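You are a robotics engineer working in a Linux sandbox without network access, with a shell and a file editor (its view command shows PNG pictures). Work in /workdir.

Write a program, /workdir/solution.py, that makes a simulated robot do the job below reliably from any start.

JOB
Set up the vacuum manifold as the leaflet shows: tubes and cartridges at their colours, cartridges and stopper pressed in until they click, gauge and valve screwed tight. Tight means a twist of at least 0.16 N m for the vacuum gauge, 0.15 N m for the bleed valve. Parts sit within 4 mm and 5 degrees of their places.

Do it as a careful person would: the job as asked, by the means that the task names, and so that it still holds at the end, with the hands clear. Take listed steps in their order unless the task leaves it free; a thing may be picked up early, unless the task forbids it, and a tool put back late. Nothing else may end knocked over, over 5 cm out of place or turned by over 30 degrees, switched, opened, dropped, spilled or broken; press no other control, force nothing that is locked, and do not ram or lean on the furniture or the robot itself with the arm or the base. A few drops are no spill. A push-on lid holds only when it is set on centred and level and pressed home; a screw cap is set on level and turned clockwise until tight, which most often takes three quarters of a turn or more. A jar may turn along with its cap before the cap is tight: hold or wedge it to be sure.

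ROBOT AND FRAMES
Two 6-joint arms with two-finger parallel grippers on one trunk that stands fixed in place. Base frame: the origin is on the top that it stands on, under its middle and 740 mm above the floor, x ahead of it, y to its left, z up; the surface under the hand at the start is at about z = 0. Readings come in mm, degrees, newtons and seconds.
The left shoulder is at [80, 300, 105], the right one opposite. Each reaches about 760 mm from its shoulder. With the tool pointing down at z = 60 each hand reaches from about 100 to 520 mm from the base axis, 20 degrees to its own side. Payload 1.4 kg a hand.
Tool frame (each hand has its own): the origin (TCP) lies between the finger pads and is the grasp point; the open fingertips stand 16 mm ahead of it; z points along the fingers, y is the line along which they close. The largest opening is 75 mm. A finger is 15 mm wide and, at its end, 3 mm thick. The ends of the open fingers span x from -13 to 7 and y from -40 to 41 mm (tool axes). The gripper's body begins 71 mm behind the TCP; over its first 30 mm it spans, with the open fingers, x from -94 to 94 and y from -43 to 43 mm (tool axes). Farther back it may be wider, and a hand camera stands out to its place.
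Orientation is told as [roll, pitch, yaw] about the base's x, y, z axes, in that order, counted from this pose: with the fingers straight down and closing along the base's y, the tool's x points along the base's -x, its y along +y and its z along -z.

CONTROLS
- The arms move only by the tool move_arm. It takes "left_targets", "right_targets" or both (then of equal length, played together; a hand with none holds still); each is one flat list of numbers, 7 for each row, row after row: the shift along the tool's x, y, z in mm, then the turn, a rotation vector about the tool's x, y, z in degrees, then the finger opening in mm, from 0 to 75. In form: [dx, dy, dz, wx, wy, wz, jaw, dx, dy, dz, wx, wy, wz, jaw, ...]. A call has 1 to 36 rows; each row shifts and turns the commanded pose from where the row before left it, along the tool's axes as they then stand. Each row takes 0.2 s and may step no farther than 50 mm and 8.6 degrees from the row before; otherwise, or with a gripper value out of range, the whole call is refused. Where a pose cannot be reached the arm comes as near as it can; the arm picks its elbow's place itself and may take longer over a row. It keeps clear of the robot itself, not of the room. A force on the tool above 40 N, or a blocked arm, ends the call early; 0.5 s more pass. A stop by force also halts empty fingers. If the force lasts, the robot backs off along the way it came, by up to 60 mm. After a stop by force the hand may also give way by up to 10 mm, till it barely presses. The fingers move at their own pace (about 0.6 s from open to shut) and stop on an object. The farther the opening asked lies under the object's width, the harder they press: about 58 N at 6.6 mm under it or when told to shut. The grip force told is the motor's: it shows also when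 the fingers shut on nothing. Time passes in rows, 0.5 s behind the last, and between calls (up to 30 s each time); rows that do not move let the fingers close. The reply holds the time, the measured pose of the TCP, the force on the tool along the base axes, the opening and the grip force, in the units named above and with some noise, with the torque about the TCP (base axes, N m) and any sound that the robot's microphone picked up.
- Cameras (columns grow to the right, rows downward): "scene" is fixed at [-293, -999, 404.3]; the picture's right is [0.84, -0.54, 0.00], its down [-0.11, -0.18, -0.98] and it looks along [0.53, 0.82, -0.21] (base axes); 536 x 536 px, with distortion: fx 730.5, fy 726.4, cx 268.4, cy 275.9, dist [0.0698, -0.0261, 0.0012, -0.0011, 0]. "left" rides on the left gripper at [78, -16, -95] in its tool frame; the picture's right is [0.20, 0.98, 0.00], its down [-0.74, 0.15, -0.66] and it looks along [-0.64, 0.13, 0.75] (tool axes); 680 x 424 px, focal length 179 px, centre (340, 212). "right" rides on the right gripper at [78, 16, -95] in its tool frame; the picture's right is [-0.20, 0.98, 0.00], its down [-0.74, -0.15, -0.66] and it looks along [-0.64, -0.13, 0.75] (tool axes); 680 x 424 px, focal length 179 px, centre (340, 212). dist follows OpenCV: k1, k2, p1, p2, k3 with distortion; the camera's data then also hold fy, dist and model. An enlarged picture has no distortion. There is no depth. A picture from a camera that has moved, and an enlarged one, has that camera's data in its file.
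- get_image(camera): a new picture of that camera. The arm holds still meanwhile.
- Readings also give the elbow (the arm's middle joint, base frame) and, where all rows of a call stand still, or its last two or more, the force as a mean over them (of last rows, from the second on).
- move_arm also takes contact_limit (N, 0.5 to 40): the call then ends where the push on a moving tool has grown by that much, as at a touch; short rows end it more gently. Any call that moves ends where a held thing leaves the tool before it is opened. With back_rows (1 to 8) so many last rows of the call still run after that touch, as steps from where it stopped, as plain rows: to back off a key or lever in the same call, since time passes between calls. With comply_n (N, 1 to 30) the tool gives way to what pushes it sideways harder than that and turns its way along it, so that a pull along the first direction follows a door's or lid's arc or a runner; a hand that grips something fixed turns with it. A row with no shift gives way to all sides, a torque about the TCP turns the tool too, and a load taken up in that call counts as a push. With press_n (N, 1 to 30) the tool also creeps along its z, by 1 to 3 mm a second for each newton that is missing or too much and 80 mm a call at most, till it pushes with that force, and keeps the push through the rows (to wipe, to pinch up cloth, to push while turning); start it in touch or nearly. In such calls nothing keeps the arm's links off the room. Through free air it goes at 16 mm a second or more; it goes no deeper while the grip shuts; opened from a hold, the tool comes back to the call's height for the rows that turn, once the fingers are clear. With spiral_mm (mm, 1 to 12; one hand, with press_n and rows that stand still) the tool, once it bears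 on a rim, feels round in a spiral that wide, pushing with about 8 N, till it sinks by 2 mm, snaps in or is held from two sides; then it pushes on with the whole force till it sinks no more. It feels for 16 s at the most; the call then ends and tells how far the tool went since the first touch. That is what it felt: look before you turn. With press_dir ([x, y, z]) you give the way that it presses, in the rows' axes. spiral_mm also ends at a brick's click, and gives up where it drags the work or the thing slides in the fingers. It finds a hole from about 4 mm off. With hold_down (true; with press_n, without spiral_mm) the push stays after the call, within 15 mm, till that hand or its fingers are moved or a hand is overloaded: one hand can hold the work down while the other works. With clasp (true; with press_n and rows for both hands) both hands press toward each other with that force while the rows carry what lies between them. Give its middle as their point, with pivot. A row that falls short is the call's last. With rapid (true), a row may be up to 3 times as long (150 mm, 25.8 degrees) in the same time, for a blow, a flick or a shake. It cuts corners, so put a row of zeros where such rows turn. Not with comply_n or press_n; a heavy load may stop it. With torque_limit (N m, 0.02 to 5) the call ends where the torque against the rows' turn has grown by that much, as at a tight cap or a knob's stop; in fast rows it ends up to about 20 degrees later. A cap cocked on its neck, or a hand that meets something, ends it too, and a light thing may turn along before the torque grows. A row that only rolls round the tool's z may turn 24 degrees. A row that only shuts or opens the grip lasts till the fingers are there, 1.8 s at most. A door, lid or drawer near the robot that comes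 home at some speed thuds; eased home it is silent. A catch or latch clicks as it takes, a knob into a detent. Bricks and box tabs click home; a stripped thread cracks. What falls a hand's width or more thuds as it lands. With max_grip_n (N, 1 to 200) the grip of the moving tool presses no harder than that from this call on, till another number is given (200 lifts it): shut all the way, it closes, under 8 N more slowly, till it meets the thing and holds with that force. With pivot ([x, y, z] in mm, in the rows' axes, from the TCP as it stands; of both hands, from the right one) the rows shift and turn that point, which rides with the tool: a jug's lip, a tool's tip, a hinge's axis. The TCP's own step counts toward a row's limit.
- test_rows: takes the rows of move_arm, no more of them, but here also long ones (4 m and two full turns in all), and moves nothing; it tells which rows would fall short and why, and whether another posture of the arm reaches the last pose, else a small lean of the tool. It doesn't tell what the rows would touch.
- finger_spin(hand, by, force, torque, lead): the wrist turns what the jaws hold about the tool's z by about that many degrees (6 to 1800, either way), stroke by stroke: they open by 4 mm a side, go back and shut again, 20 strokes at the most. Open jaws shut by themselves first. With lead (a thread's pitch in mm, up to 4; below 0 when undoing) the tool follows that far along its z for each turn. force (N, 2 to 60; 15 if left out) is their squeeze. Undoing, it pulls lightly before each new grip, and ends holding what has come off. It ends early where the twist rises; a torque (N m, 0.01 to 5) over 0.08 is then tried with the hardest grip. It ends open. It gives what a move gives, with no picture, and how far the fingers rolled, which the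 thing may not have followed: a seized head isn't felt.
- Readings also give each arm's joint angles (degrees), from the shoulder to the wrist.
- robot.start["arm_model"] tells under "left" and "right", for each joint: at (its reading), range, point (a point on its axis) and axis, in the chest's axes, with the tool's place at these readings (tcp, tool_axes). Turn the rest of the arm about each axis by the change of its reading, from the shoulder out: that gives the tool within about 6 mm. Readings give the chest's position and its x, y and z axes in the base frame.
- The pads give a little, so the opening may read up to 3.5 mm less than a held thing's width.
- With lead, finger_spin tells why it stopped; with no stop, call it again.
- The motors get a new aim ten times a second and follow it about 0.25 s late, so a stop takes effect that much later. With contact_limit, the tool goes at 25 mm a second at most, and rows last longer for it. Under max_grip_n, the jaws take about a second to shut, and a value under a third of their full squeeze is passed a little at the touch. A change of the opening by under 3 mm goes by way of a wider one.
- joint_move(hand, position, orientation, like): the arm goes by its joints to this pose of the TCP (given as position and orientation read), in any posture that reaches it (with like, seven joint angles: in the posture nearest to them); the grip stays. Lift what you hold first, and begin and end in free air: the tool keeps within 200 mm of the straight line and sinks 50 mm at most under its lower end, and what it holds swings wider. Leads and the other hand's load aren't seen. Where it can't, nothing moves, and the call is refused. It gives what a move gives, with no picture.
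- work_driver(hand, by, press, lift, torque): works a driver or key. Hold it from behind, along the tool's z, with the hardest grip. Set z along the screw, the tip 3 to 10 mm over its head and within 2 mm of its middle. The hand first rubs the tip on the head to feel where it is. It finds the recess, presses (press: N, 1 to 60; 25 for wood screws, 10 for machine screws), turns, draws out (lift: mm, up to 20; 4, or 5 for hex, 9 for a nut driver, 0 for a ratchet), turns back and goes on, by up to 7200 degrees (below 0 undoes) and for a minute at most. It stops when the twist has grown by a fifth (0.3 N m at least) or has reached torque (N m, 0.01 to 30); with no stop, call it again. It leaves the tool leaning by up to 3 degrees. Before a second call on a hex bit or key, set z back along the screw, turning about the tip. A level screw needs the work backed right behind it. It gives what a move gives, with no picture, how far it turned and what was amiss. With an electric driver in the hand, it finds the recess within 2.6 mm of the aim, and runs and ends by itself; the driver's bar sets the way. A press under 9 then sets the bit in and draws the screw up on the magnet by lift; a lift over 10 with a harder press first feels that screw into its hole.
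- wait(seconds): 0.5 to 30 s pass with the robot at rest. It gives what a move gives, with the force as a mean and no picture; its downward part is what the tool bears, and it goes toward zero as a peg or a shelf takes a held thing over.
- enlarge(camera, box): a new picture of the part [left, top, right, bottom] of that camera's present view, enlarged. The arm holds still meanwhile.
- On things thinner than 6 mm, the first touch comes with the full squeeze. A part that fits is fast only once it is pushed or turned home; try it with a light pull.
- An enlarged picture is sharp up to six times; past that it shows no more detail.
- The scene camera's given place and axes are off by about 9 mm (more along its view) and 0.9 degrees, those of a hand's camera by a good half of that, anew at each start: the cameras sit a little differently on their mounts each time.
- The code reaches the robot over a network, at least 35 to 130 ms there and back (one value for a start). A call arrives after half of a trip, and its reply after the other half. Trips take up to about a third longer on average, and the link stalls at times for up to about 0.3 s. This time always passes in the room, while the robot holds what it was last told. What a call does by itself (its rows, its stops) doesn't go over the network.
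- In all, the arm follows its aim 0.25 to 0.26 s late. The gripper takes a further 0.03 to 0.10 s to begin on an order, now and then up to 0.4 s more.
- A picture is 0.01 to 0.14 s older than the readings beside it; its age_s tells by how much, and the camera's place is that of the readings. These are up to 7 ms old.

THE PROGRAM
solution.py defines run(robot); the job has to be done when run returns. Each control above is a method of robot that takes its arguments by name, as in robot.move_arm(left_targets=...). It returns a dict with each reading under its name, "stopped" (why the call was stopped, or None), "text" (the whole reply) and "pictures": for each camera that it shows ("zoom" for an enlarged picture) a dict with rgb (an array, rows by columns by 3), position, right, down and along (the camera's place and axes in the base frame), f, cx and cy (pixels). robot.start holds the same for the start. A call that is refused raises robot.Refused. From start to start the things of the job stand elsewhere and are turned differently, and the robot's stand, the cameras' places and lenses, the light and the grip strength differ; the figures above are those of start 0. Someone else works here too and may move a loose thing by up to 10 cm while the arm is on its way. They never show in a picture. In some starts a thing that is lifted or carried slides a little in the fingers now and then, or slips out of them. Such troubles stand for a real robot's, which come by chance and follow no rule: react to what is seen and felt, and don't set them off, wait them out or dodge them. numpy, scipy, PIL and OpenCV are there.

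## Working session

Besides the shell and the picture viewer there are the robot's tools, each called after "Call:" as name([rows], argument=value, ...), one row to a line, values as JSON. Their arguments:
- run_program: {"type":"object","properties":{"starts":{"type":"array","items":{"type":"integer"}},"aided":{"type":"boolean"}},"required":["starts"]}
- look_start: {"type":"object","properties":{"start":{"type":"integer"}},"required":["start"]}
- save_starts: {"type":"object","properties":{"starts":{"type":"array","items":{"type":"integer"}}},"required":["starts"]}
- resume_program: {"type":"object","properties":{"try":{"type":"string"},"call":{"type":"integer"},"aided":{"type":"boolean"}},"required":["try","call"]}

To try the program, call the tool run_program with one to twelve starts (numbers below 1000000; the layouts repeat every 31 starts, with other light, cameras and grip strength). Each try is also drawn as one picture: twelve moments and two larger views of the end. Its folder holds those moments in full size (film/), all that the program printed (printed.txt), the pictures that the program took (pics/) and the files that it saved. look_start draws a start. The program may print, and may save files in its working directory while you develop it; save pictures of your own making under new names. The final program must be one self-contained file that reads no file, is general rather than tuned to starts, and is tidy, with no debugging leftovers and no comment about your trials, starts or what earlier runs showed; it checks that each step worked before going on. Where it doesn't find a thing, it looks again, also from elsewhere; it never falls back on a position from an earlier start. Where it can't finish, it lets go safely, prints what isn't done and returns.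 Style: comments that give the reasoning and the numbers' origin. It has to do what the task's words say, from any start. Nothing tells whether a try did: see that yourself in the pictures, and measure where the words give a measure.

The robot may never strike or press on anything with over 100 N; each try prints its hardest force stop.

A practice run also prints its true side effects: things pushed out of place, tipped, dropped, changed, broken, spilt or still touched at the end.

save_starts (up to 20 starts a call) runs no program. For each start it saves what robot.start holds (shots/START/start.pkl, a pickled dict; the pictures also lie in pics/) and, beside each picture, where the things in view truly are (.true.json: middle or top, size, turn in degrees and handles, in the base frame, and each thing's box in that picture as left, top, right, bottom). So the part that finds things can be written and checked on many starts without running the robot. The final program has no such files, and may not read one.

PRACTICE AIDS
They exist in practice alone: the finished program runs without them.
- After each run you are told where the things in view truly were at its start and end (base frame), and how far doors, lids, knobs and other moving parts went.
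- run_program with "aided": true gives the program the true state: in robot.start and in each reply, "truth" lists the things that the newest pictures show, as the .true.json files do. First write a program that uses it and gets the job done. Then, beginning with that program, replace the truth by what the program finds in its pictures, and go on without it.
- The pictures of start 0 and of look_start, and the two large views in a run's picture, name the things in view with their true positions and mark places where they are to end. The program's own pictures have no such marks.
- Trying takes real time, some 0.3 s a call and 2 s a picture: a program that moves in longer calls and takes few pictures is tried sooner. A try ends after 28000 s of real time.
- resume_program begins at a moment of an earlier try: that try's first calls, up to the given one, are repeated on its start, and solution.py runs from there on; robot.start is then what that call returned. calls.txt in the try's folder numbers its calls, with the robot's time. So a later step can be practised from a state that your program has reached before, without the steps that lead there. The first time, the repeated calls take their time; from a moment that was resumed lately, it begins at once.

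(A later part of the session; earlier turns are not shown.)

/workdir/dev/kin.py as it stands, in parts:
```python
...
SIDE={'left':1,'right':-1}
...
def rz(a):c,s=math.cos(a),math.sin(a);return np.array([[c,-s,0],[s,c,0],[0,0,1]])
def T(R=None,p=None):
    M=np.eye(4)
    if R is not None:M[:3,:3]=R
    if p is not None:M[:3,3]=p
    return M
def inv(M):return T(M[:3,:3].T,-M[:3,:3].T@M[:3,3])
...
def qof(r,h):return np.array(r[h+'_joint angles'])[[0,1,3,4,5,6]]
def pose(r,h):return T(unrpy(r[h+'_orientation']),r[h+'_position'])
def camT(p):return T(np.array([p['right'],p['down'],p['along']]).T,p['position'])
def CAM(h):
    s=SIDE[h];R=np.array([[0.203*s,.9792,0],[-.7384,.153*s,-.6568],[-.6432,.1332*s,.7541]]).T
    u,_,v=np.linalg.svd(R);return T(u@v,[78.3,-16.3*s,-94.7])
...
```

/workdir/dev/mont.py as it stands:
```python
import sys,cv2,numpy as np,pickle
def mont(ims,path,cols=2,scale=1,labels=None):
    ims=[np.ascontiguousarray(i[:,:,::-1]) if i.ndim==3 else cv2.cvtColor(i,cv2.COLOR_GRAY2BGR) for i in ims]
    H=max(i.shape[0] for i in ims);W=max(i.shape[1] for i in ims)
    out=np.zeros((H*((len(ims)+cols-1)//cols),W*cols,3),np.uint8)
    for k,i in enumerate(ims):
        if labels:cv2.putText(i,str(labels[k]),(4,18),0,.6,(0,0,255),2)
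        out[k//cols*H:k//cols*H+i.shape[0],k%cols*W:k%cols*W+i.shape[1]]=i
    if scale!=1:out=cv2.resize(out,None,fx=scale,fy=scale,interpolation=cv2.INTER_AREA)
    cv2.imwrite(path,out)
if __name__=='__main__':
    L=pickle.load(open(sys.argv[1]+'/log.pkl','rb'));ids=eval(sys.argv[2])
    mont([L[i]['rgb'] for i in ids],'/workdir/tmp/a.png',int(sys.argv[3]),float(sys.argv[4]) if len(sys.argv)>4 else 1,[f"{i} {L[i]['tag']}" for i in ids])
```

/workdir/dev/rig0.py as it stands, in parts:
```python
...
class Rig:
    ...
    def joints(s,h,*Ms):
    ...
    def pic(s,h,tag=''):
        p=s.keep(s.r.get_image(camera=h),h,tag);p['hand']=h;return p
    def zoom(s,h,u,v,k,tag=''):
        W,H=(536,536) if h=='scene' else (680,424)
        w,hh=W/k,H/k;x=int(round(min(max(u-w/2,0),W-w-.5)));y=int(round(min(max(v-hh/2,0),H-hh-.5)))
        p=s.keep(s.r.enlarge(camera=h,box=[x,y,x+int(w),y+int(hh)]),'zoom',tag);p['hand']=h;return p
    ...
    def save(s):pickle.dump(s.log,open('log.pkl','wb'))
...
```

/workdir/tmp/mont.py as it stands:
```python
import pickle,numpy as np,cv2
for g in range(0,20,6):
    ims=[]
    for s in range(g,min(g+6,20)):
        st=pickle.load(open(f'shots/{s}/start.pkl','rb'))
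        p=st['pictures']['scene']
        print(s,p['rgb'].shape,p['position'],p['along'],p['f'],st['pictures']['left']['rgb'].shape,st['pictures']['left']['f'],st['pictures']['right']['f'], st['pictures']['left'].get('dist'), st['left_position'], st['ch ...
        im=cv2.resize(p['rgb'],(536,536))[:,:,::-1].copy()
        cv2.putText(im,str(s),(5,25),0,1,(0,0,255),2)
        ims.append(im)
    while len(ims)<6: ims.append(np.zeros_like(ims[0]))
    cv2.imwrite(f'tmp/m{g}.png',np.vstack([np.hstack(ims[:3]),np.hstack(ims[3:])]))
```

View /workdir/tmp/a.png

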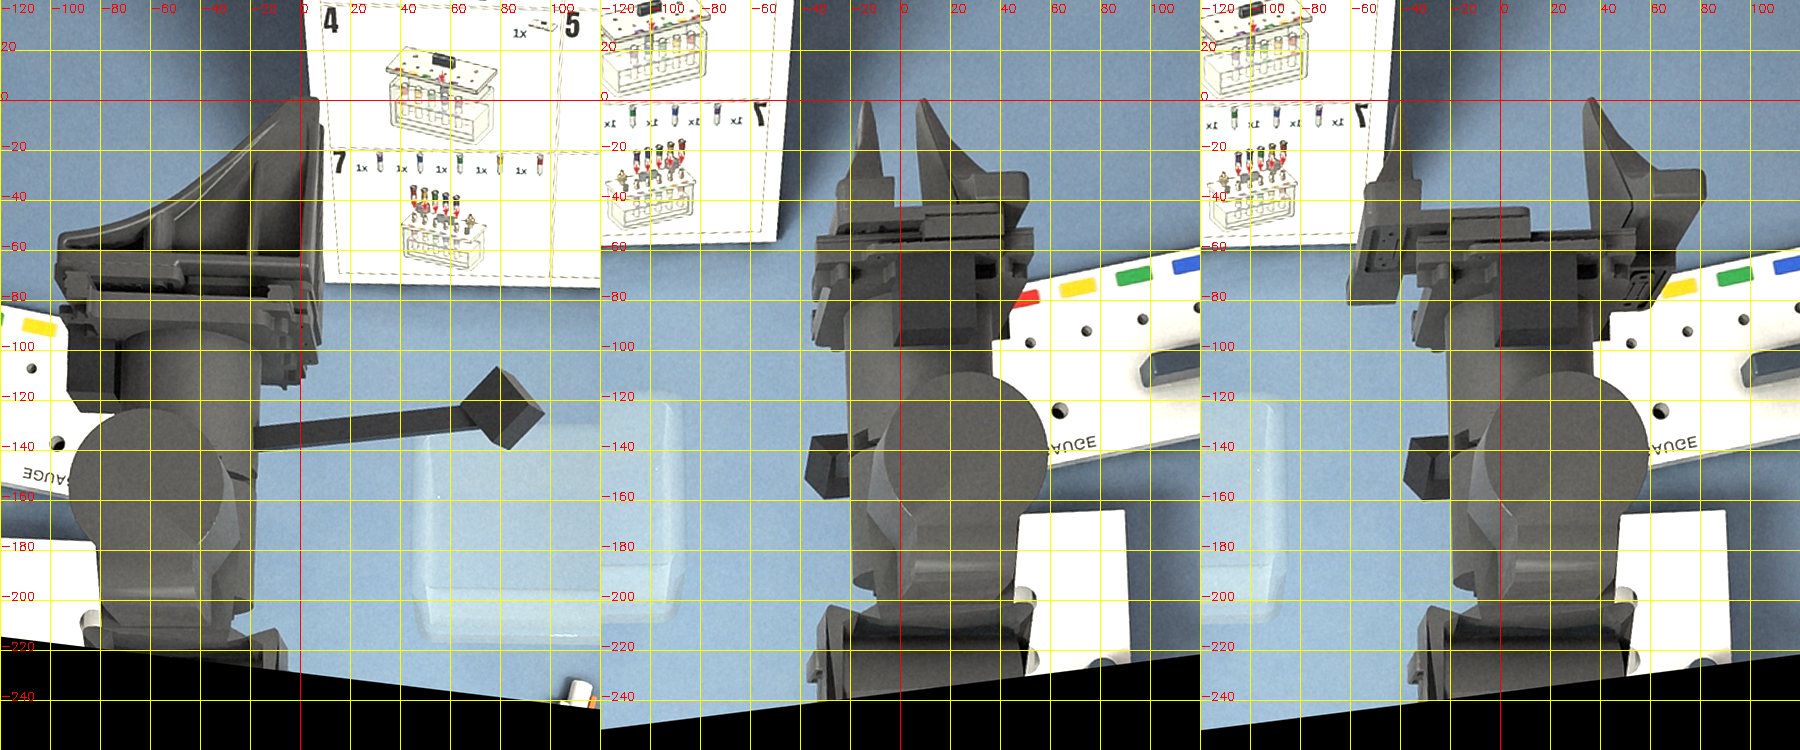

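```bash
cd /workdir/dev; cat > vis.py <<'E'
from kin import *
import cv2
from scipy.spatial import ConvexHull
cv2.setNumThreads(1)
def vec(*a):return np.array(a,float)
def unit(v):return v/np.linalg.norm(v,axis=-1,keepdims=True)
def put(M,P):return np.asarray(P)@M[:3,:3].T+M[:3,3]
def expo(x):return T(cv2.Rodrigues(np.array(x[3:],float))[0],x[:3])
def logo(M):return np.r_[M[:3,3],cv2.Rodrigues(M[:3,:3])[0].ravel()]
class Shot:
    def __init__(s,p):
        s.rgb=p['rgb'];s.f=p['f'];s.c=vec(p['cx'],p['cy'])-.5;s.read=camT(p)
        u,_,v=np.linalg.svd(s.read[:3,:3]);s.read[:3,:3]=u@v
        s.cam=s.read.copy();s._img=None;s._resp={};s.blocks=[]
    @property
    def img(s):
        if s._img is None:s._img=cv2.GaussianBlur(s.rgb.astype(np.float32),(0,0),.7)
        return s._img
    def pix(s,C):return s.c+s.f*C[...,:2]/np.maximum(C[...,2:],1)
    def project(s,P):return s.pix(put(inv(s.cam),P))
    def inside(s,uv,m=0):return (uv>=m).all(-1)&(uv<vec(*s.rgb.shape[1::-1])-1-m).all(-1)
    def response(s,step):
        if step not in s._resp:
            g=np.log(cv2.resize(cv2.GaussianBlur(s.img,(0,0),.4*step),None,fx=1/step,fy=1/step,interpolation=cv2.INTER_AREA)+25)
            gx,gy=cv2.Sobel(g,-1,1,0,scale=.25),cv2.Sobel(g,-1,0,1,scale=.25)
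            xx,yy,xy=(gx*gx).mean(2),(gy*gy).mean(2),(gx*gy).mean(2)
            m=np.sqrt(xx+yy)+1e-6;c,d=(xx-yy)/m**2,2*xy/m**2;m=m*m/(m*m+.06**2)
            out=[]
            for k in range(8):
                a=k*np.pi/4;r=m*np.maximum(c*math.cos(a)+d*math.sin(a),0)**2
                out.append(.5*cv2.dilate(r,np.ones((3,3),np.uint8))+.5*cv2.GaussianBlur(r,(0,0),.8))
            s._resp[step]=np.array(out,np.float16)
        return s._resp[step]
def hull(P):return np.unique(ConvexHull(P).equations.round(5),axis=0)
def corners(lo,hi):return np.array([[x,y,z] for x in(lo[0],hi[0]) for y in(lo[1],hi[1]) for z in(lo[2],hi[2])],float)
def hidden(P,eye,solids,shrink=.25):
    out=np.zeros(len(P),bool)
    for H in solids:
        a=P@H[:,:3].T+H[:,3]+shrink;b=(eye-P)@H[:,:3].T
        t=-a/np.where(abs(b)<1e-9,1e-9,b)
        out|=np.maximum(np.where(b<0,t,0).max(1),0)<np.minimum(np.where(b>=0,t,1).min(1),1)
    return out
class Model:
    def __init__(s,gap):s.gap=gap;s.P=[];s.D=[];s.lathes=[];s.solids=[];s.shapes=[]
    def line(s,a,b,trim=.8):
        a,b=vec(*a),vec(*b);l=np.linalg.norm(b-a);n=max(2,int(l/s.gap));d=(b-a)/l
        s.P.append(a+np.linspace(min(trim,l/4),l-min(trim,l/4),n)[:,None]*d);s.D.append(np.tile(d,(n,1)))
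    def loop(s,pts,trim=.8):
        for a,b in zip(pts,pts[1:]+pts[:1]):s.line(a,b,trim)
    def rect(s,x,y,w,h,z,trim=.8):s.loop([(x-w/2,y-h/2,z),(x+w/2,y-h/2,z),(x+w/2,y+h/2,z),(x-w/2,y+h/2,z)],trim)
    def ring(s,F,z,r):
        a=np.linspace(0,2*np.pi,max(10,int(6.3*r/s.gap)),endpoint=False)
        s.P.append(put(F,np.c_[r*np.cos(a),r*np.sin(a),0*a+z]));s.D.append(np.c_[-np.sin(a),np.cos(a),0*a]@F[:3,:3].T)
    def solid(s,P):s.shapes.append(P);s.solids.append(hull(P))
    def box(s,lo,hi,edges=True):
        C=corners(lo,hi);s.solid(C)
        if edges:
            for i in range(8):
                for k in(1,2,4):
                    if not i&k and np.linalg.norm(C[i]-C[i|k])>5:s.line(C[i],C[i|k],2)
    def cone(s,z0,z1,r0,r1=None,F=np.eye(4),rims=(1,1),opaque=True):
        r1=r0 if r1 is None else r1
        s.lathes.append((F,z0,z1,r0,r1));a=np.arange(12)*np.pi/6
        P=put(F,np.vstack([np.c_[r*np.cos(a),r*np.sin(a),0*a+z] for r,z in((r0,z0),(r1,z1))]))
        if opaque:s.solid(P)
        else:s.shapes.append(P)
        for on,z,r in zip(rims,(z0,z1),(r0,r1)):
            if on:s.ring(F,z,r)
    def edges(s,eye):
        P,D=list(s.P),list(s.D)
        for F,z0,z1,r0,r1 in s.lathes:
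            e=put(inv(F),eye);k=(r1-r0)/(z1-z0);c=(r0+k*(e[2]-z0))/math.hypot(e[0],e[1])
            if abs(c)>=1:continue
            n=max(2,int((z1-z0)/s.gap));z=z0+(z1-z0)*(np.arange(n)+.5)/n;r=r0+k*(z-z0)
            for a in math.atan2(e[1],e[0])+vec(1,-1)*math.acos(c):
                P.append(put(F,np.c_[r*math.cos(a),r*math.sin(a),z]));D.append(np.tile(F[:3,:3]@unit(vec(k*math.cos(a),k*math.sin(a),1)),(n,1)))
        P,D=np.vstack(P),np.vstack(D);ok=~hidden(P,eye,s.solids)
        return P[ok],D[ok]
def outline(model,shot,M):
    """visible edge points: object frame, pixel, image normal"""
    A=inv(shot.cam)@M;eye=inv(A)[:3,3];P,D=model.edges(eye);C=put(A,P);uv=shot.pix(C)
    t=shot.pix(C+.1*D@A[:3,:3].T)-uv;l=np.linalg.norm(t,axis=1)
    ok=(C[:,2]>20)&shot.inside(uv,3)&(l*C[:,2]>.02*shot.f)
    if shot.blocks:ok[ok]=~hidden(C[ok],np.zeros(3),shot.blocks,-1.)
    t=t[ok]/l[ok,None];return P[ok],uv[ok],np.c_[t[:,1],-t[:,0]]
def snap(shot,uv,n,w):
    """offset along n of the best edge within w px, and its strength"""
    step=.5 if w<5 else 1.;s=np.arange(-w-2,w+2.01,step);t=np.c_[-n[:,1],n[:,0]];v=0
    for k in(-1.5,0,1.5):
        X=((uv+k*t)[:,None]+s[:,None]*n[:,None]).astype(np.float32)
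        v=v+cv2.remap(shot.img,X[...,0],X[...,1],cv2.INTER_LINEAR,borderMode=cv2.BORDER_REPLICATE)/3
    d=int(1/step);g=np.linalg.norm(v[:,2*d:]-v[:,:-2*d],axis=2)/3.46;s=s[d:-d]
    peak=(g[:,1:-1]>=g[:,2:])&(g[:,1:-1]>g[:,:-2])
    sc=np.where(peak,np.sqrt(g[:,1:-1])*np.exp(-(s[1:-1]/w)**2),0);i=sc.argmax(1)+1;r=np.arange(len(i))
    a,b,c=g[r,i-1],g[r,i],g[r,i+1]
    return s[i]+step*np.clip(.5*(a-c)/np.minimum(a-2*b+c,-1e-6),-.5,.5),np.where(sc.max(1)>0,b,0)
def shift(model,shot,M,reach,step=3):
    """best image shift (px) of the outline within reach px"""
    P,uv,n=outline(model,shot,M)
    if len(P)<10:return 0,M
    R=shot.response(step);k=int(reach/step)+1;R=np.pad(R,((0,0),(k+1,k+1),(k+1,k+1)));S=np.zeros((2*k+1,2*k+1),np.float32)
    b=np.round(np.arctan2(n[:,1],n[:,0])*8/np.pi).astype(int)%8;ij=np.round((uv+.5)/step-.5).astype(int)+1
    for o,(x,y) in zip(b,ij):S+=R[o,y:y+2*k+1,x:x+2*k+1]
    y,x=np.unravel_index(S.argmax(),S.shape);z=np.median(put(inv(shot.cam)@M,P)[:,2])
    return S.max()/len(P),T(None,shot.cam[:3,:3]@vec(x-k,y-k,0)*step*z/shot.f)@M
class Fit:pass
def refine(model,shots,M,sig,widths=(10,8,6,4,3,2,2),M0=None,floor=2.):
    M0=M if M0 is None else M0;W=np.diag(1/np.r_[sig[:3],np.radians(sig[3:])]**2);out=Fit()
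    for w in widths:
        J,E,G=[],[],[]
        for sh in shots:
            P,uv,n=outline(model,sh,M)
            if not len(P):continue
            e,g=snap(sh,uv,n,w);A=inv(sh.cam)@M;C=put(A,P)
            d=(np.c_[n,-(n*C[:,:2]).sum(1)/C[:,2]]*sh.f/C[:,2:])@A[:3,:3]
            J.append(np.c_[d,np.cross(P,d)]);E.append(e);G.append(g)
        if not J or sum(map(len,E))<10:out.M,out.good,out.n,out.H=M,0,0,W*1e-9;return out
        J,E,G=np.vstack(J),np.concatenate(E),np.concatenate(G);x=np.zeros(6);p=logo(inv(M0)@M);k=G**2/(G**2+floor**2*4)
        for c in(w,.6*w,.35*w,.25*w):
            r=E-J@x;u=k/(1+(r/c)**2)**2/max(1,.15*w*w);H=(J.T*u)@J
            x=np.linalg.solve(H+W,(J.T*u)@E-W@p)
        M=M@expo(x)
    r=E-J@x;hit=(abs(r)<1)&(G>floor)
    out.M,out.good,out.n,out.H,out.rms=M,hit.mean(),len(r),H,np.sqrt((r[hit]**2).mean()) if hit.any() else 9
    return out
def draw(model,shot,M,im=None):
    im=shot.rgb.copy() if im is None else im
    P,uv,n=outline(model,shot,M)
    if len(P):
      e,g=snap(shot,uv,n,2)
      for p,a,b in zip(uv,e,g):cv2.circle(im,tuple((p*16).round().astype(int).tolist()),14,(0,255,0) if abs(a)<1 and b>2 else (255,0,0),-1,cv2.LINE_AA,4)
    return im
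PORTS=[-85,-51,-17,17,51,85]
def lid_model():
    m=Model(3.);m.box((-114,-54,-14),(114,54,0),False);m.rect(0,0,228,108,0,2)
    m.gap=1.6
    for x in PORTS:m.ring(T(None,(x,-19,0)),0,3.3)
    m.ring(T(None,(-76,24,0)),0,5.25);m.ring(T(None,(76,24,0)),0,4.2)
    m.gap=2.2
    for x in PORTS[:5]:m.rect(x,-45.1,21.5,9.3,0,2)
    m.box((-26,8,0),(26,22,30),False)
    return m
E
cat > t2.py <<'E'
from vis import *
import pickle,sys,time
from mont import mont
LID=lid_model()
for run,(x,y,yaw) in (('008_start10',(431,519,79)),('008_start41',(431,519,79)),('008_start0',(505,549,-128))):
    L=[p for p in pickle.load(open(f'../runs/{run}/log.pkl','rb')) if p['tag']=='cal']
    M0=T(rz(np.radians(yaw)),(x,y,14));res=[];ims=[];t=time.time()
    print(run,logo(inv(CAM('left'))@inv(pose(L[0]['read'],'left'))@Shot(L[0]).read)*[1,1,1,57.3,57.3,57.3])
    for p in L:
        sh=Shot(p);best=None
        for dz in (0,-12,12):
          for a in (0,-3,3):
            sc,M=shift(LID,sh,M0@T(rz(np.radians(a)),(0,0,dz)),70)
            if best is None or sc>best[0]:best=(sc,M)
        f=refine(LID,[sh],best[1],[30,30,30,8,8,8])
        if f.good>.6 and f.n>250:res.append((qof(p['read'],'left'),sh.read,inv(sh.cam)@f.M,f.H))
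        print(f'{f.good:.2f}/{f.n}/{f.rms:.2f}',end=' ');ims.append(draw(LID,sh,f.M))
    print(time.time()-t)
    pickle.dump((M0,res),open(f'../tmp/cal_{run}.pkl','wb'))
    if run.endswith('10'):mont(ims[:4],'../tmp/a.png')
E
python3 t2.py
```

```text
008_start10 [ 0.5  -1.56  0.34  0.03  0.04 -0.05]
0.91/462/0.28 0.98/424/0.27 0.76/404/0.43 1.00/417/0.20 0.98/420/0.23 0.99/444/0.21 0.89/113/0.36 0.97/437/0.24 0.81/440/0.28 0.99/454/0.21 1.00/429/0.19 0.98/454/0.23 0.62/404/0.42 0.99/458/0.24 1.00/462/0.21 0.88/443/0.29 0.98/421/0.23 0.95/421/0.25 0.97/462/0.22 0.97/372/0.24 0.98/462/0.24 1.00/438/0.22 1.00/462/0.23 0.64/462/0.38 0.93/438/0.27 0.96/406/0.22 0.99/452/0.20 0.99/452/0.28 0.98/429/0.19 0.98/438/0.25 0.98/444/0.25 0.99/417/0.22 1.00/441/0.21 0.58/308/0.42 0.94/432/0.21 0.57/361/0.41 2.104043483734131
008_start41 [ 1.81 -0.46 -0.54  0.03 -0.02  0.08]
0.90/462/0.40 0.98/426/0.36 0.99/408/0.32 1.00/418/0.36 0.98/420/0.37 0.74/439/0.45 0.83/94/0.30 0.98/435/0.40 0.82/440/0.35 0.99/451/0.32 1.00/429/0.35 0.98/453/0.36 0.99/392/0.34 0.99/457/0.31 1.00/462/0.36 0.85/443/0.36 0.98/420/0.34 0.99/422/0.37 0.97/462/0.38 0.97/399/0.35 0.93/462/0.39 0.98/438/0.31 0.95/461/0.38 0.99/462/0.35 0.93/438/0.36 0.96/400/0.36 0.99/452/0.31 0.97/452/0.35 0.98/440/0.38 0.98/438/0.36 0.97/444/0.37 0.98/417/0.32 0.99/441/0.34 0.96/318/0.39 0.94/433/0.36 0.97/347/0.36 1.9314477443695068
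008_start0 [-0.18 -1.28 -1.1   0.06 -0.03 -0.04]
1.00/452/0.33 1.00/462/0.34 0.99/462/0.31 1.00/455/0.32 1.00/462/0.28 0.99/354/0.39 1.00/462/0.25 1.00/442/0.38 1.00/462/0.34 0.98/462/0.35 1.00/446/0.26 1.00/457/0.29 0.97/438/0.39 0.92/462/0.33 1.00/462/0.35 1.00/462/0.22 1.00/455/0.26 1.00/462/0.28 0.99/438/0.34 0.46/462/0.53 0.61/455/0.46 1.00/462/0.33 0.99/462/0.33 1.00/462/0.32 0.40/462/0.56 1.00/453/0.22 1.00/455/0.32 0.84/438/0.45 0.97/462/0.37 0.99/409/0.33 0.98/419/0.38 0.48/359/0.48 0.98/432/0.29 0.96/437/0.36 1.00/437/0.27 1.00/398/0.27 2.0965311527252197
```

View /workdir/tmp/a.png

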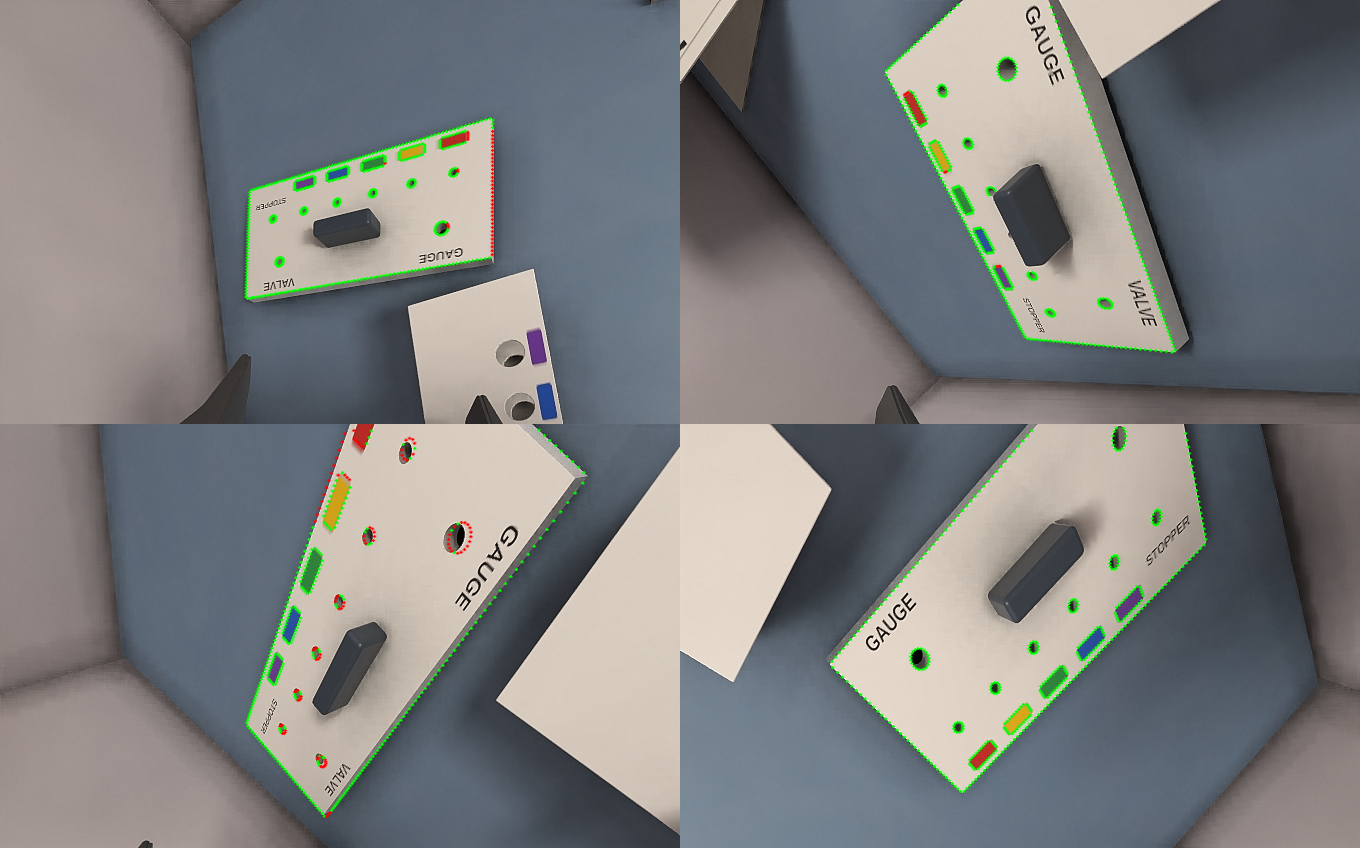

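```bash
cd /workdir/dev; sed -i 's/f.good>.6 and f.n>250/f.good>.92 and f.n>250/' t2.py; python3 t2.py >/dev/null; cat > t3.py <<'E'
from vis import *
import pickle
from scipy.optimize import least_squares
def axes(h,q):
    M,P,R=fk(h,q,True);s=SIDE[h]
    pts=[vec(60,300*s,0),P[0],P[1],P[2],P[3],P[3]]
    ax=[vec(0,0,-s),R[0][:,1],R[0][:,1],R[0][:,1],s*R[3][:,2],-s*R[4][:,0]]
    return M,np.array(pts),np.array(ax),P,R
def grav(h,q):
    M,pts,ax,P,R=axes(h,q)
    ms=[(1.47,(P[0]+P[1])/2,1),(.98,(P[1]+P[2])/2,2),(.47,P[3]*.8+P[2]*.2+R[3][:,2]*35,3),(.40,P[3]+R[4][:,0]*15,4),(.75,put(M,vec(-38,0,-85)),5)]
    return np.array([sum(m*9.81e-3*np.dot(np.cross(c-pts[j],[0,0,-1]),ax[j]) for m,c,k in ms if k>=j) for j in range(6)])
for run in ('008_start10','008_start41','008_start0'):
    M0,res=pickle.load(open(f'../tmp/cal_{run}.pkl','rb'));G=[grav('left',r[0]) for r in res]
    print(run,len(res),'grav',np.mean(G,0),np.std(G,0))
    def rs(x,use):
        x=x*use;out=[]
        O=M0@T(rz(np.radians(x[0])),x[1:4])
        for (q,read,A,H),g in zip(res,G):
            d=x[4:10]+x[16:22]*g+x[22:28]*np.tanh(g/.03)+x[28:34]*(q-[0,0,90,60,90,0])/100
            C=fk('left',q+d)@inv(fk('left',q))@read@expo(np.r_[x[10:13],np.radians(x[13:16])])
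            e=logo(inv(A@T(None,(0,0,0)))@inv(C)@O)
            out.append(np.r_[e[:3],np.degrees(e[3:])*3])
        return np.r_[np.ravel(out),x[:4]*[1,1,1,.05],x[4:]*.05]
    for name,idx in (('none',range(4)),('off+mount',range(16)),('+grav',range(22)),('+lash',range(28)),('off+lash',[*range(16),*range(22,28)]),('+scale',range(34))):
        use=np.zeros(34);use[list(idx)]=1
        s=least_squares(rs,np.zeros(34),args=(use,));e=s.fun[:6*len(res)].reshape(-1,6)
        print(f'{name:10s} rms',np.sqrt((e**2).mean(0))/[1,1,1,3,3,3])
        if name in('+grav','+lash','+scale'):x=s.x*use;print('    obj',x[:4],'off',x[4:10],'mount',x[10:16],'\n    grav',x[16:22],'lash',x[22:28],'scale',x[28:])
E
python3 t3.py
```

```text
008_start10 27 grav [ 0.    4.33  6.04  1.12 -0.03  0.  ] [0.   2.36 0.43 0.32 0.24 0.02]
none       rms [4.32 6.24 5.53 1.37 0.81 0.4 ]
off+mount  rms [0.8  0.72 0.68 0.25 0.18 0.14]
+grav      rms [0.67 0.67 0.52 0.24 0.18 0.16]
    obj [ 0.93 -0.03 -0.16  3.84] off [-0.93 -0.6   1.36 -1.   -1.51  0.55] mount [ -0.76   1.62 -10.91  -0.28  -1.06   0.29] 
    grav [ 0.    0.05 -0.09  0.09 -0.19  3.67] lash [ 0.  0. -0.  0.  0.  0.] scale [ 0.  0. -0.  0.  0.  0.]
+lash      rms [0.68 0.65 0.41 0.23 0.17 0.15]
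    obj [ 0.94  0.1  -0.3   3.17] off [-0.94 -0.71  0.92 -0.6  -1.52  1.54] mount [  1.42   1.57 -10.62  -0.27  -1.7    1.04] 
    grav [-0.    0.03 -0.14  0.16 -0.42  2.58] lash [-0.    0.14  0.92 -0.6   0.07  0.04] scale [0. 0. 0. 0. 0. 0.]
off+lash   rms [0.76 0.65 0.58 0.25 0.17 0.14]
+scale     rms [0.68 0.59 0.38 0.21 0.16 0.16]
    obj [ 0.93 -0.33  0.19  3.99] off [-0.86 -1.74  1.53 -0.48 -1.53  2.47] mount [  3.54   2.15 -10.88  -0.22  -2.32   1.76] 
    grav [ 0.    0.18 -0.34 -0.03  0.35  0.68] lash [ 0.    0.17  1.53 -0.48  0.09  0.2 ] scale [ 0.28 -2.2  -0.14 -0.66  0.94  0.08]
008_start41 31 grav [ 0.    4.57  6.06  1.11 -0.    0.  ] [0.   2.54 0.42 0.32 0.25 0.02]
none       rms [5.23 3.76 4.6  1.38 1.04 0.35]
off+mount  rms [0.93 0.77 0.87 0.23 0.21 0.15]
+grav      rms [0.82 0.71 0.78 0.22 0.22 0.15]
    obj [ 0.94 -0.32  0.17  2.82] off [-0.98 -0.55  0.96 -1.08 -1.55 -7.15] mount [-10.84  -0.43  -5.2    0.39   5.19  -5.8 ] 
    grav [-0.    0.05 -0.03  0.15 -0.1   1.28] lash [0. 0. 0. 0. 0. 0.] scale [ 0.  0.  0.  0.  0. -0.]
+lash      rms [0.79 0.66 0.47 0.2  0.19 0.14]
    obj [ 0.95 -0.2   0.04  1.66] off [-1.   -0.84  0.93 -0.72 -1.56 -8.11] mount [-12.98  -0.55  -5.03   0.4    5.84  -6.51] 
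    grav [ 0.    0.03 -0.13  0.28 -0.42 -1.03] lash [-0.    0.34  0.93 -0.72  0.09  0.09] scale [-0. -0. -0.  0. -0. -0.]
off+lash   rms [0.88 0.71 0.58 0.21 0.19 0.14]
+scale     rms [0.77 0.67 0.46 0.19 0.18 0.14]
    obj [ 0.93 -0.52  0.4   3.31] off [-0.95 -1.5   1.24 -0.46 -1.57 -7.49] mount [-11.5   -0.28  -5.29   0.44   5.41  -6.03] 
    grav [-0.    0.13 -0.28  0.03  0.08 -1.89] lash [-0.    0.35  1.24 -0.46  0.1   0.17] scale [ 0.16 -1.68 -0.25 -0.85  0.57  0.04]
008_start0 30 grav [ 0.    5.34  6.11  1.04  0.06 -0.  ] [0.   2.62 0.42 0.36 0.26 0.02]
none       rms [3.49 4.41 3.38 2.04 0.72 0.42]
off+mount  rms [0.71 1.1  0.75 0.28 0.15 0.17]
+grav      rms [0.64 1.08 0.52 0.24 0.11 0.17]
    obj [1.   0.25 0.02 6.15] off [-0.49 -0.61 -0.39 -0.28 -0.12 -1.62] mount [-6.53 -1.08 -4.57  0.38  2.66 -3.27] 
    grav [ 0.    0.05  0.1  -0.01 -0.09 -2.32] lash [-0. -0. -0. -0. -0. -0.] scale [ 0.  0. -0. -0.  0. -0.]
+lash      rms [0.62 1.07 0.51 0.24 0.11 0.17]
    obj [ 1.01  0.35 -0.03  6.18] off [-0.49 -0.33 -0.14  3.97 -0.12 -1.69] mount [-6.72 -1.07 -4.59  0.38  2.71 -3.34] 
    grav [-0.    0.05  0.09  0.01 -0.29 -6.93] lash [ 0.   -0.33 -0.14 -4.27  0.07  0.19] scale [ 0.  0. -0. -0.  0. -0.]
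off+lash   rms [0.71 1.11 0.73 0.27 0.14 0.17]
+scale     rms [0.59 1.04 0.55 0.23 0.1  0.14]
    obj [ 1.02  0.49 -0.08  6.6 ] off [-0.42 -1.    0.77  3.35 -0.11 -2.59] mount [-8.83 -1.24 -4.29  0.38  3.32 -4.01] 
    grav [ 0.    0.25 -0.21 -0.06 -0.79 -4.88] lash [-0.   -1.    0.77 -3.53  0.04  0.04] scale [ 0.22 -3.1  -0.26 -0.81 -0.45 -0.13]
```

```bash
cd /workdir/dev; sed -i "s/res.append((qof(p\['read'\],'left'),sh.read,inv(sh.cam)@f.M,f.H))/res.append((qof(p['read'],'left'),sh.read,inv(sh.cam)@f.M,f.H,qof(p['read'],'left')-qp))/; s/^        print(f'{f.good:.2f}/        qp=qof(p['read'],'left');print(f'{f.good:.2f}/; s/res=\[\];ims/qp=vec(-20,-10,80,55,90,0);res=[];ims/" t2.py; python3 t2.py >/dev/null; cat > t4.py <<'E'
from vis import *
import pickle
from scipy.optimize import least_squares
exec(open('t3.py').read().split('for run')[0])
def fk2(h,q,dl):
    s=SIDE[h];a=np.radians(q)
    R1=rz(-s*a[0]);p2=np.array([60,300*s,105.])+R1@[20+dl[0],dl[4],0]
    R2=R1@rx(dl[5]/57.3)@ry(a[1]);p3=p2+R2@[0,0,264+dl[1]]
    R3=R2@rz(dl[6]/57.3)@ry(a[2]-np.pi/2);p4=p3+R3@[245+dl[2],0,60]
    R4=R3@rx(dl[7]/57.3)@ry(a[3]);p5=p4+R4@[74+dl[3],0,0]
    R5=R4@rz(s*(a[4]-np.pi/2));R6=R5@rx(-s*a[5])
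    return T(R6@RT,p5+R6@[166.3,0,-43.96])
G_={'obj':(0,4),'off':(4,9),'mount':(10,16),'grav':(17,21),'lash':(26,28),'dir':(28,34),'len':(34,38),'twist':(38,42),'base':(42,44),'ecc':(44,56)}
for run in ('008_start10','008_start41','008_start0'):
    M0,res=pickle.load(open(f'../tmp/cal_{run}.pkl','rb'));G=[grav('left',r[0]) for r in res]
    print(run,len(res),'pnp sd',np.median([np.sqrt(np.diag(np.linalg.inv(r[3])))*.3 for r in res],0)*[1,1,1,57,57,57])
    def rs(x,use):
        x=x*use;out=[]
        O=M0@T(rz(np.radians(x[0]))@rx(x[42]/57.3)@ry(x[43]/57.3),x[1:4])
        for (q,read,A,H,dq),g in zip(res,G):
            d=x[4:10]+x[16:22]*g+x[22:28]*np.tanh(g/.03)+x[28:34]*np.tanh(dq/1)+x[44:50]*np.sin(np.radians(q))+x[50:56]*np.cos(np.radians(q))
            C=fk2('left',q+d,x[34:42])@inv(fk('left',q))@read@expo(np.r_[x[10:13],np.radians(x[13:16])])
            e=logo(inv(A)@inv(C)@O)
            out.append(np.r_[e[:3],np.degrees(e[3:])*4])
        return np.r_[np.ravel(out),x[:4]*[1,1,1,.05],x[4:]*.05]
    for names in ('','dir','dir lash','dir len','dir twist','dir base','dir ecc','dir lash len twist base'):
        use=np.zeros(56)
        for n in ('obj off mount grav '+names).split():use[slice(*G_[n])]=1
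        s=least_squares(rs,np.zeros(56),args=(use,));e=s.fun[:6*len(res)].reshape(-1,6)
        print(f'{names:12s} rms',np.sqrt((e**2).mean(0))/[1,1,1,4,4,4],' '.join(f'{n}{s.x[slice(*G_[n])]}' for n in (names.split()[-1:] if len(names)<12 else G_ )))
E
python3 t4.py
```

```text
008_start10 27 pnp sd [0.03 0.05 0.08 0.03 0.03 0.03]
             rms [0.73 0.72 0.59 0.21 0.18 0.16] 
dir          rms [0.6  0.73 0.5  0.21 0.17 0.16] dir[-0.03 -0.06  0.03  0.05  0.03 -0.03]
dir lash     rms [0.58 0.71 0.47 0.21 0.17 0.15] lash[0.07 0.08]
dir len      rms [0.6  0.68 0.46 0.2  0.17 0.16] len[-0.07 -1.59 -1.31  0.57]
dir twist    rms [0.59 0.62 0.55 0.2  0.18 0.15] twist[ 0.67 -0.08  0.1  -0.01]
dir base     rms [0.45 0.53 0.33 0.09 0.05 0.09] base[0.94 0.32]
dir ecc      rms [0.62 0.63 0.44 0.18 0.15 0.13] ecc[ 0.3  -1.66 -0.85 -0.08 -0.19 -0.11  0.11  1.13  0.39  0.89 -0.16 -0.04]
dir lash len twist base rms [0.44 0.42 0.29 0.08 0.06 0.07] obj[ 0.68  0.07 -0.22 -4.6 ] off[-0.68  0.09  0.71 -1.24 -1.46] mount[-1.57 -0.4  -8.38 -0.26 -0.84  0.03] grav[0.06 0.04 0.27 0.74] lash[0.05 0.08] dir[-0.05 -0.02 -0.    0.01  0.   -0.06] len[ 0.61 -0.6  -0.67 -0.65] twist[0.36 0.07 0.13 0.02] base[0.94 0.33] ecc[ 4.3   0.8   6.15  9.07 30.76 17.61  0.29 -0.23  4.5  15.7  -2.51  7.9 ]
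008_start41 31 pnp sd [0.04 0.05 0.08 0.03 0.04 0.03]
             rms [0.87 0.77 0.8  0.19 0.21 0.16] 
dir          rms [0.7  0.69 0.79 0.19 0.21 0.15] dir[-0.07 -0.05  0.    0.05 -0.01 -0.03]
dir lash     rms [0.69 0.67 0.78 0.19 0.21 0.14] lash[0.09 0.  ]
dir len      rms [0.69 0.66 0.75 0.19 0.21 0.15] len[ 1.19 -1.51 -1.72 -0.7 ]
dir twist    rms [0.69 0.66 0.82 0.18 0.21 0.14] twist[ 0.48 -0.16 -0.05 -0.03]
dir base     rms [0.6  0.5  0.72 0.1  0.09 0.09] base[0.9  0.26]
dir ecc      rms [0.69 0.62 0.58 0.16 0.18 0.12] ecc[ 0.22 -0.78 -1.07 -0.17 -0.04 -0.05  0.19  1.57  0.35  0.89  0.05 -0.11]
dir lash len twist base rms [0.57 0.46 0.67 0.09 0.09 0.09] obj[ 0.71 -0.2   0.08 -4.22] off[-0.9   0.14 -0.1  -1.17 -1.46] mount[ 5.32 -1.54 -2.66  0.44  0.38 -0.22] grav[0.06 0.15 0.24 0.63] lash[0.06 0.05] dir[-0.09 -0.03 -0.01  0.03 -0.04 -0.06] len[ 2.33 -0.71 -1.79 -1.41] twist[ 0.01 -0.   -0.06  0.04] base[0.91 0.3 ] ecc[12.02  0.26 -1.48 -1.59  7.32  3.68  4.76 -2.73 -2.36  4.09  2.92  3.68]
008_start0 30 pnp sd [0.07 0.03 0.08 0.04 0.03 0.02]
             rms [0.69 1.1  0.58 0.21 0.11 0.18] 
dir          rms [0.62 0.99 0.58 0.22 0.11 0.18] dir[-0.07 -0.01 -0.03 -0.01 -0.04 -0.01]
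dir lash     rms [0.58 0.93 0.55 0.22 0.12 0.16] lash[ 0.09 -0.18]
dir len      rms [0.52 0.96 0.59 0.21 0.1  0.19] len[-0.57 -1.    0.86  1.88]
dir twist    rms [0.53 0.91 0.68 0.2  0.11 0.15] twist[-0.08 -0.33 -0.04 -0.04]
dir base     rms [0.44 0.72 0.33 0.08 0.06 0.09] base[-0.78 -0.73]
dir ecc      rms [0.52 0.8  0.57 0.18 0.1  0.13] ecc[ 0.86 -1.61 -0.37 -0.4  -0.34 -0.01 -0.55  0.2   0.17  0.43  0.41  0.05]
dir lash len twist base rms [0.31 0.65 0.28 0.07 0.05 0.09] obj[ 0.77  0.19  0.02 -2.72] off[-0.39  0.05 -0.1  -0.47  0.08] mount[-2.99 -2.58 -3.24  0.32  1.43 -1.76] grav[0.06 0.05 0.37 0.59] lash[ 0.07 -0.01] dir[-0.13 -0.02  0.    0.   -0.05 -0.05] len[ 2.01 -0.84 -0.73 -0.17] twist[-0.45 -0.14 -0.03  0.06] base[-0.76 -0.71] ecc[-2.26  5.39  9.67 -3.7   0.43  8.73 -0.64  2.19 -0.25  2.16  1.54 -3.08]
```

```bash
cd /workdir/dev; cat > body.py <<'E'
from vis import *
def finger_shapes(w):
    out=[]
    for s in(1,-1):
        for prof in ([(7,16,3),(-5,16,3),(-25,-5,8),(7,-5,8)],[(7,-5,8),(-25,-5,8),(-42,-20,15),(7,-20,15)],[(7,-20,15),(-42,-20,15),(-62,-30,20),(7,-36,22),(7,-52,22),(-62,-52,22)],[(-62,-30,20),(-96,-38,22),(-96,-68,22),(7,-68,22),(7,-52,22)]):
            out.append(np.array([(x,s*(w/2+k*t),z) for x,z,t in prof for k in(0,1)],float))
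    return out
def hand_shapes(w):
    return finger_shapes(w)+[corners((-94,-43,-100),(8,43,-55)),corners((-75,-30,-200),(-13,30,-100))]
def seg_dist(P,eye,a,b):
    """distance between the sight lines eye-P and the segment a-b"""
    Q=a+np.linspace(0,1,9)[:,None]*(b-a)-eye;d=P-eye;t=np.clip(d@Q.T/(d*d).sum(1)[:,None],0,1)
    return np.linalg.norm(t[...,None]*d[:,None]-Q,axis=2).min(1)
E
cat > t5.py <<'E'
from body import *
rng=np.random.default_rng(0)
for h,(y0,y1),n in(('left',(-60,1000),8),('right',(-640,120),6)):
    X,Y=np.meshgrid(np.arange(0,620,25.),np.arange(y0,y1,25.));P=np.c_[X.ravel(),Y.ravel(),0*X.ravel()]
    r=np.hypot(P[:,0]-60,P[:,1]-300*SIDE[h]);P=P[(r>75)&(r<760)]
    bl=[hull(put(inv(CAM(h)),s)) for s in hand_shapes(0)]
    C=[];V=[]
    while len(C)<2500:
        q=rng.uniform([-75,-60,50,30,25,-110],[65,25,150,83,155,110]).round();M,J,_=fk(h,q,True);c=M@CAM(h)
        pts=np.array([M[:3,3],c[:3,3],J[3],put(M,vec(-90,0,-60))])
        if pts[:,2].min()<230 or pts[:,0].max()>400 or pts[:,0].min()<60 or (pts[:,1]*SIDE[h]).max()>520 or (pts[:,1]*SIDE[h]).min()<60 or J[1][0]<-90 or c[2,3]<300 or c[2,2]>-.6:continue
        Q=put(inv(c),P);uv=vec(340,212)+179.3*Q[:,:2]/np.maximum(Q[:,2:],1);d=np.linalg.norm(Q,axis=1)
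        ok=(Q[:,2]>0)&(abs(uv-[340,212])<[325,200]).all(1)&~hidden(Q,np.zeros(3),bl,-8)
        for a,b in((J[0]*[1,1,0],J[0]),(J[0],J[1]),(J[1],J[2]),(J[2],J[3])):ok&=seg_dist(P,c[:3,3],a,b)>45
        C.append(q);V.append(ok*np.clip((c[2,3]/d-.4)/.4,0,1))
    V=np.array(V,'f');need=np.ones(len(P))
    for k in range(n):
        i=(V@need).argmax();need*=1-.8*V[i];c=fk(h,C[i])@CAM(h);print(h,C[i].astype(int).tolist(),c[:3,3],c[:3,2],need.mean().round(2),(need>.7).mean().round(3))
E
python3 t5.py
```

```text
left [-69, -37, 102, 80, 64, 105] [237.66 389.64 428.5 ] [-0.08  0.35 -0.94] 0.51 0.297
left [6, -17, 76, 79, 152, -102] [200.25 406.88 542.14] [ 0.66  0.29 -0.7 ] 0.29 0.128
left [-31, -36, 92, 82, 57, 107] [232.55 248.45 485.45] [ 0.3   0.27 -0.91] 0.15 0.012
left [41, -30, 107, 83, 141, -106] [251.38 309.11 430.6 ] [ 0.33 -0.06 -0.94] 0.09 0.001
left [-72, -13, 102, 76, 49, 104] [267.97 507.95 387.25] [ 0.04 -0.04 -1.  ] 0.05 0.001
left [-11, -33, 91, 71, 144, -108] [114.02 442.15 513.14] [ 0.65  0.36 -0.67] 0.03 0.001
left [-17, -19, 82, 81, 58, 103] [294.26 229.56 485.31] [ 0.29  0.2  -0.93] 0.02 0.0
left [6, -17, 76, 79, 152, -102] [200.25 406.88 542.14] [ 0.66  0.29 -0.7 ] 0.01 0.0
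right [-56, -23, 96, 83, 56, 107] [ 287.27 -399.08  433.36] [ 0.01 -0.11 -0.99] 0.46 0.238
right [46, -29, 115, 82, 131, -108] [ 273.64 -278.19  370.09] [ 0.1   0.1  -0.99] 0.22 0.021
right [41, -24, 73, 81, 85, 97] [114.87 -86.48 489.27] [ 0.73 -0.1  -0.68] 0.1 0.003
right [47, -25, 112, 81, 141, -102] [ 269.22 -270.71  396.  ] [ 0.26  0.03 -0.96] 0.05 0.001
right [-3, -6, 89, 82, 51, 72] [ 287.53 -172.4   399.72] [ 0.33 -0.05 -0.94] 0.03 0.0
right [-38, -3, 61, 81, 65, 66] [ 313.43 -323.52  459.41] [ 0.41 -0.66 -0.63] 0.01 0.0
```

```bash
cat > /workdir/solution.py <<'E'
import sys;sys.path.insert(0,'/workdir/dev')
from rig0 import *
S={'left':[[-17,-25,86,82,58,104],[-45,-36,95,82,57,106],[-72,-25,102,80,56,104],[6,-17,76,79,152,-102],[41,-30,107,83,141,-106]],
   'right':[[-56,-23,96,83,56,107],[-3,-10,89,82,51,80],[20,-26,100,82,141,-104],[46,-29,115,82,131,-108]]}
def run(robot):
    t0=time.time();g=Rig(robot)
    for h in SIDE: g.jaw[h]=0;g.joints(h,[-10,-30,95,70,90,0])
    for h in SIDE:
        for q in S[h]:
            g.joints(h,q)
            g.pic(h,'wide')
            for u in (170,510):
              for v in (106,318):
                g.zoom(h,u,v,2,'tile')
        g.joints(h,[-10,-30,95,70,90,0])
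    g.save()
    print(time.time()-t0)
E
```

```text
(no output)
```

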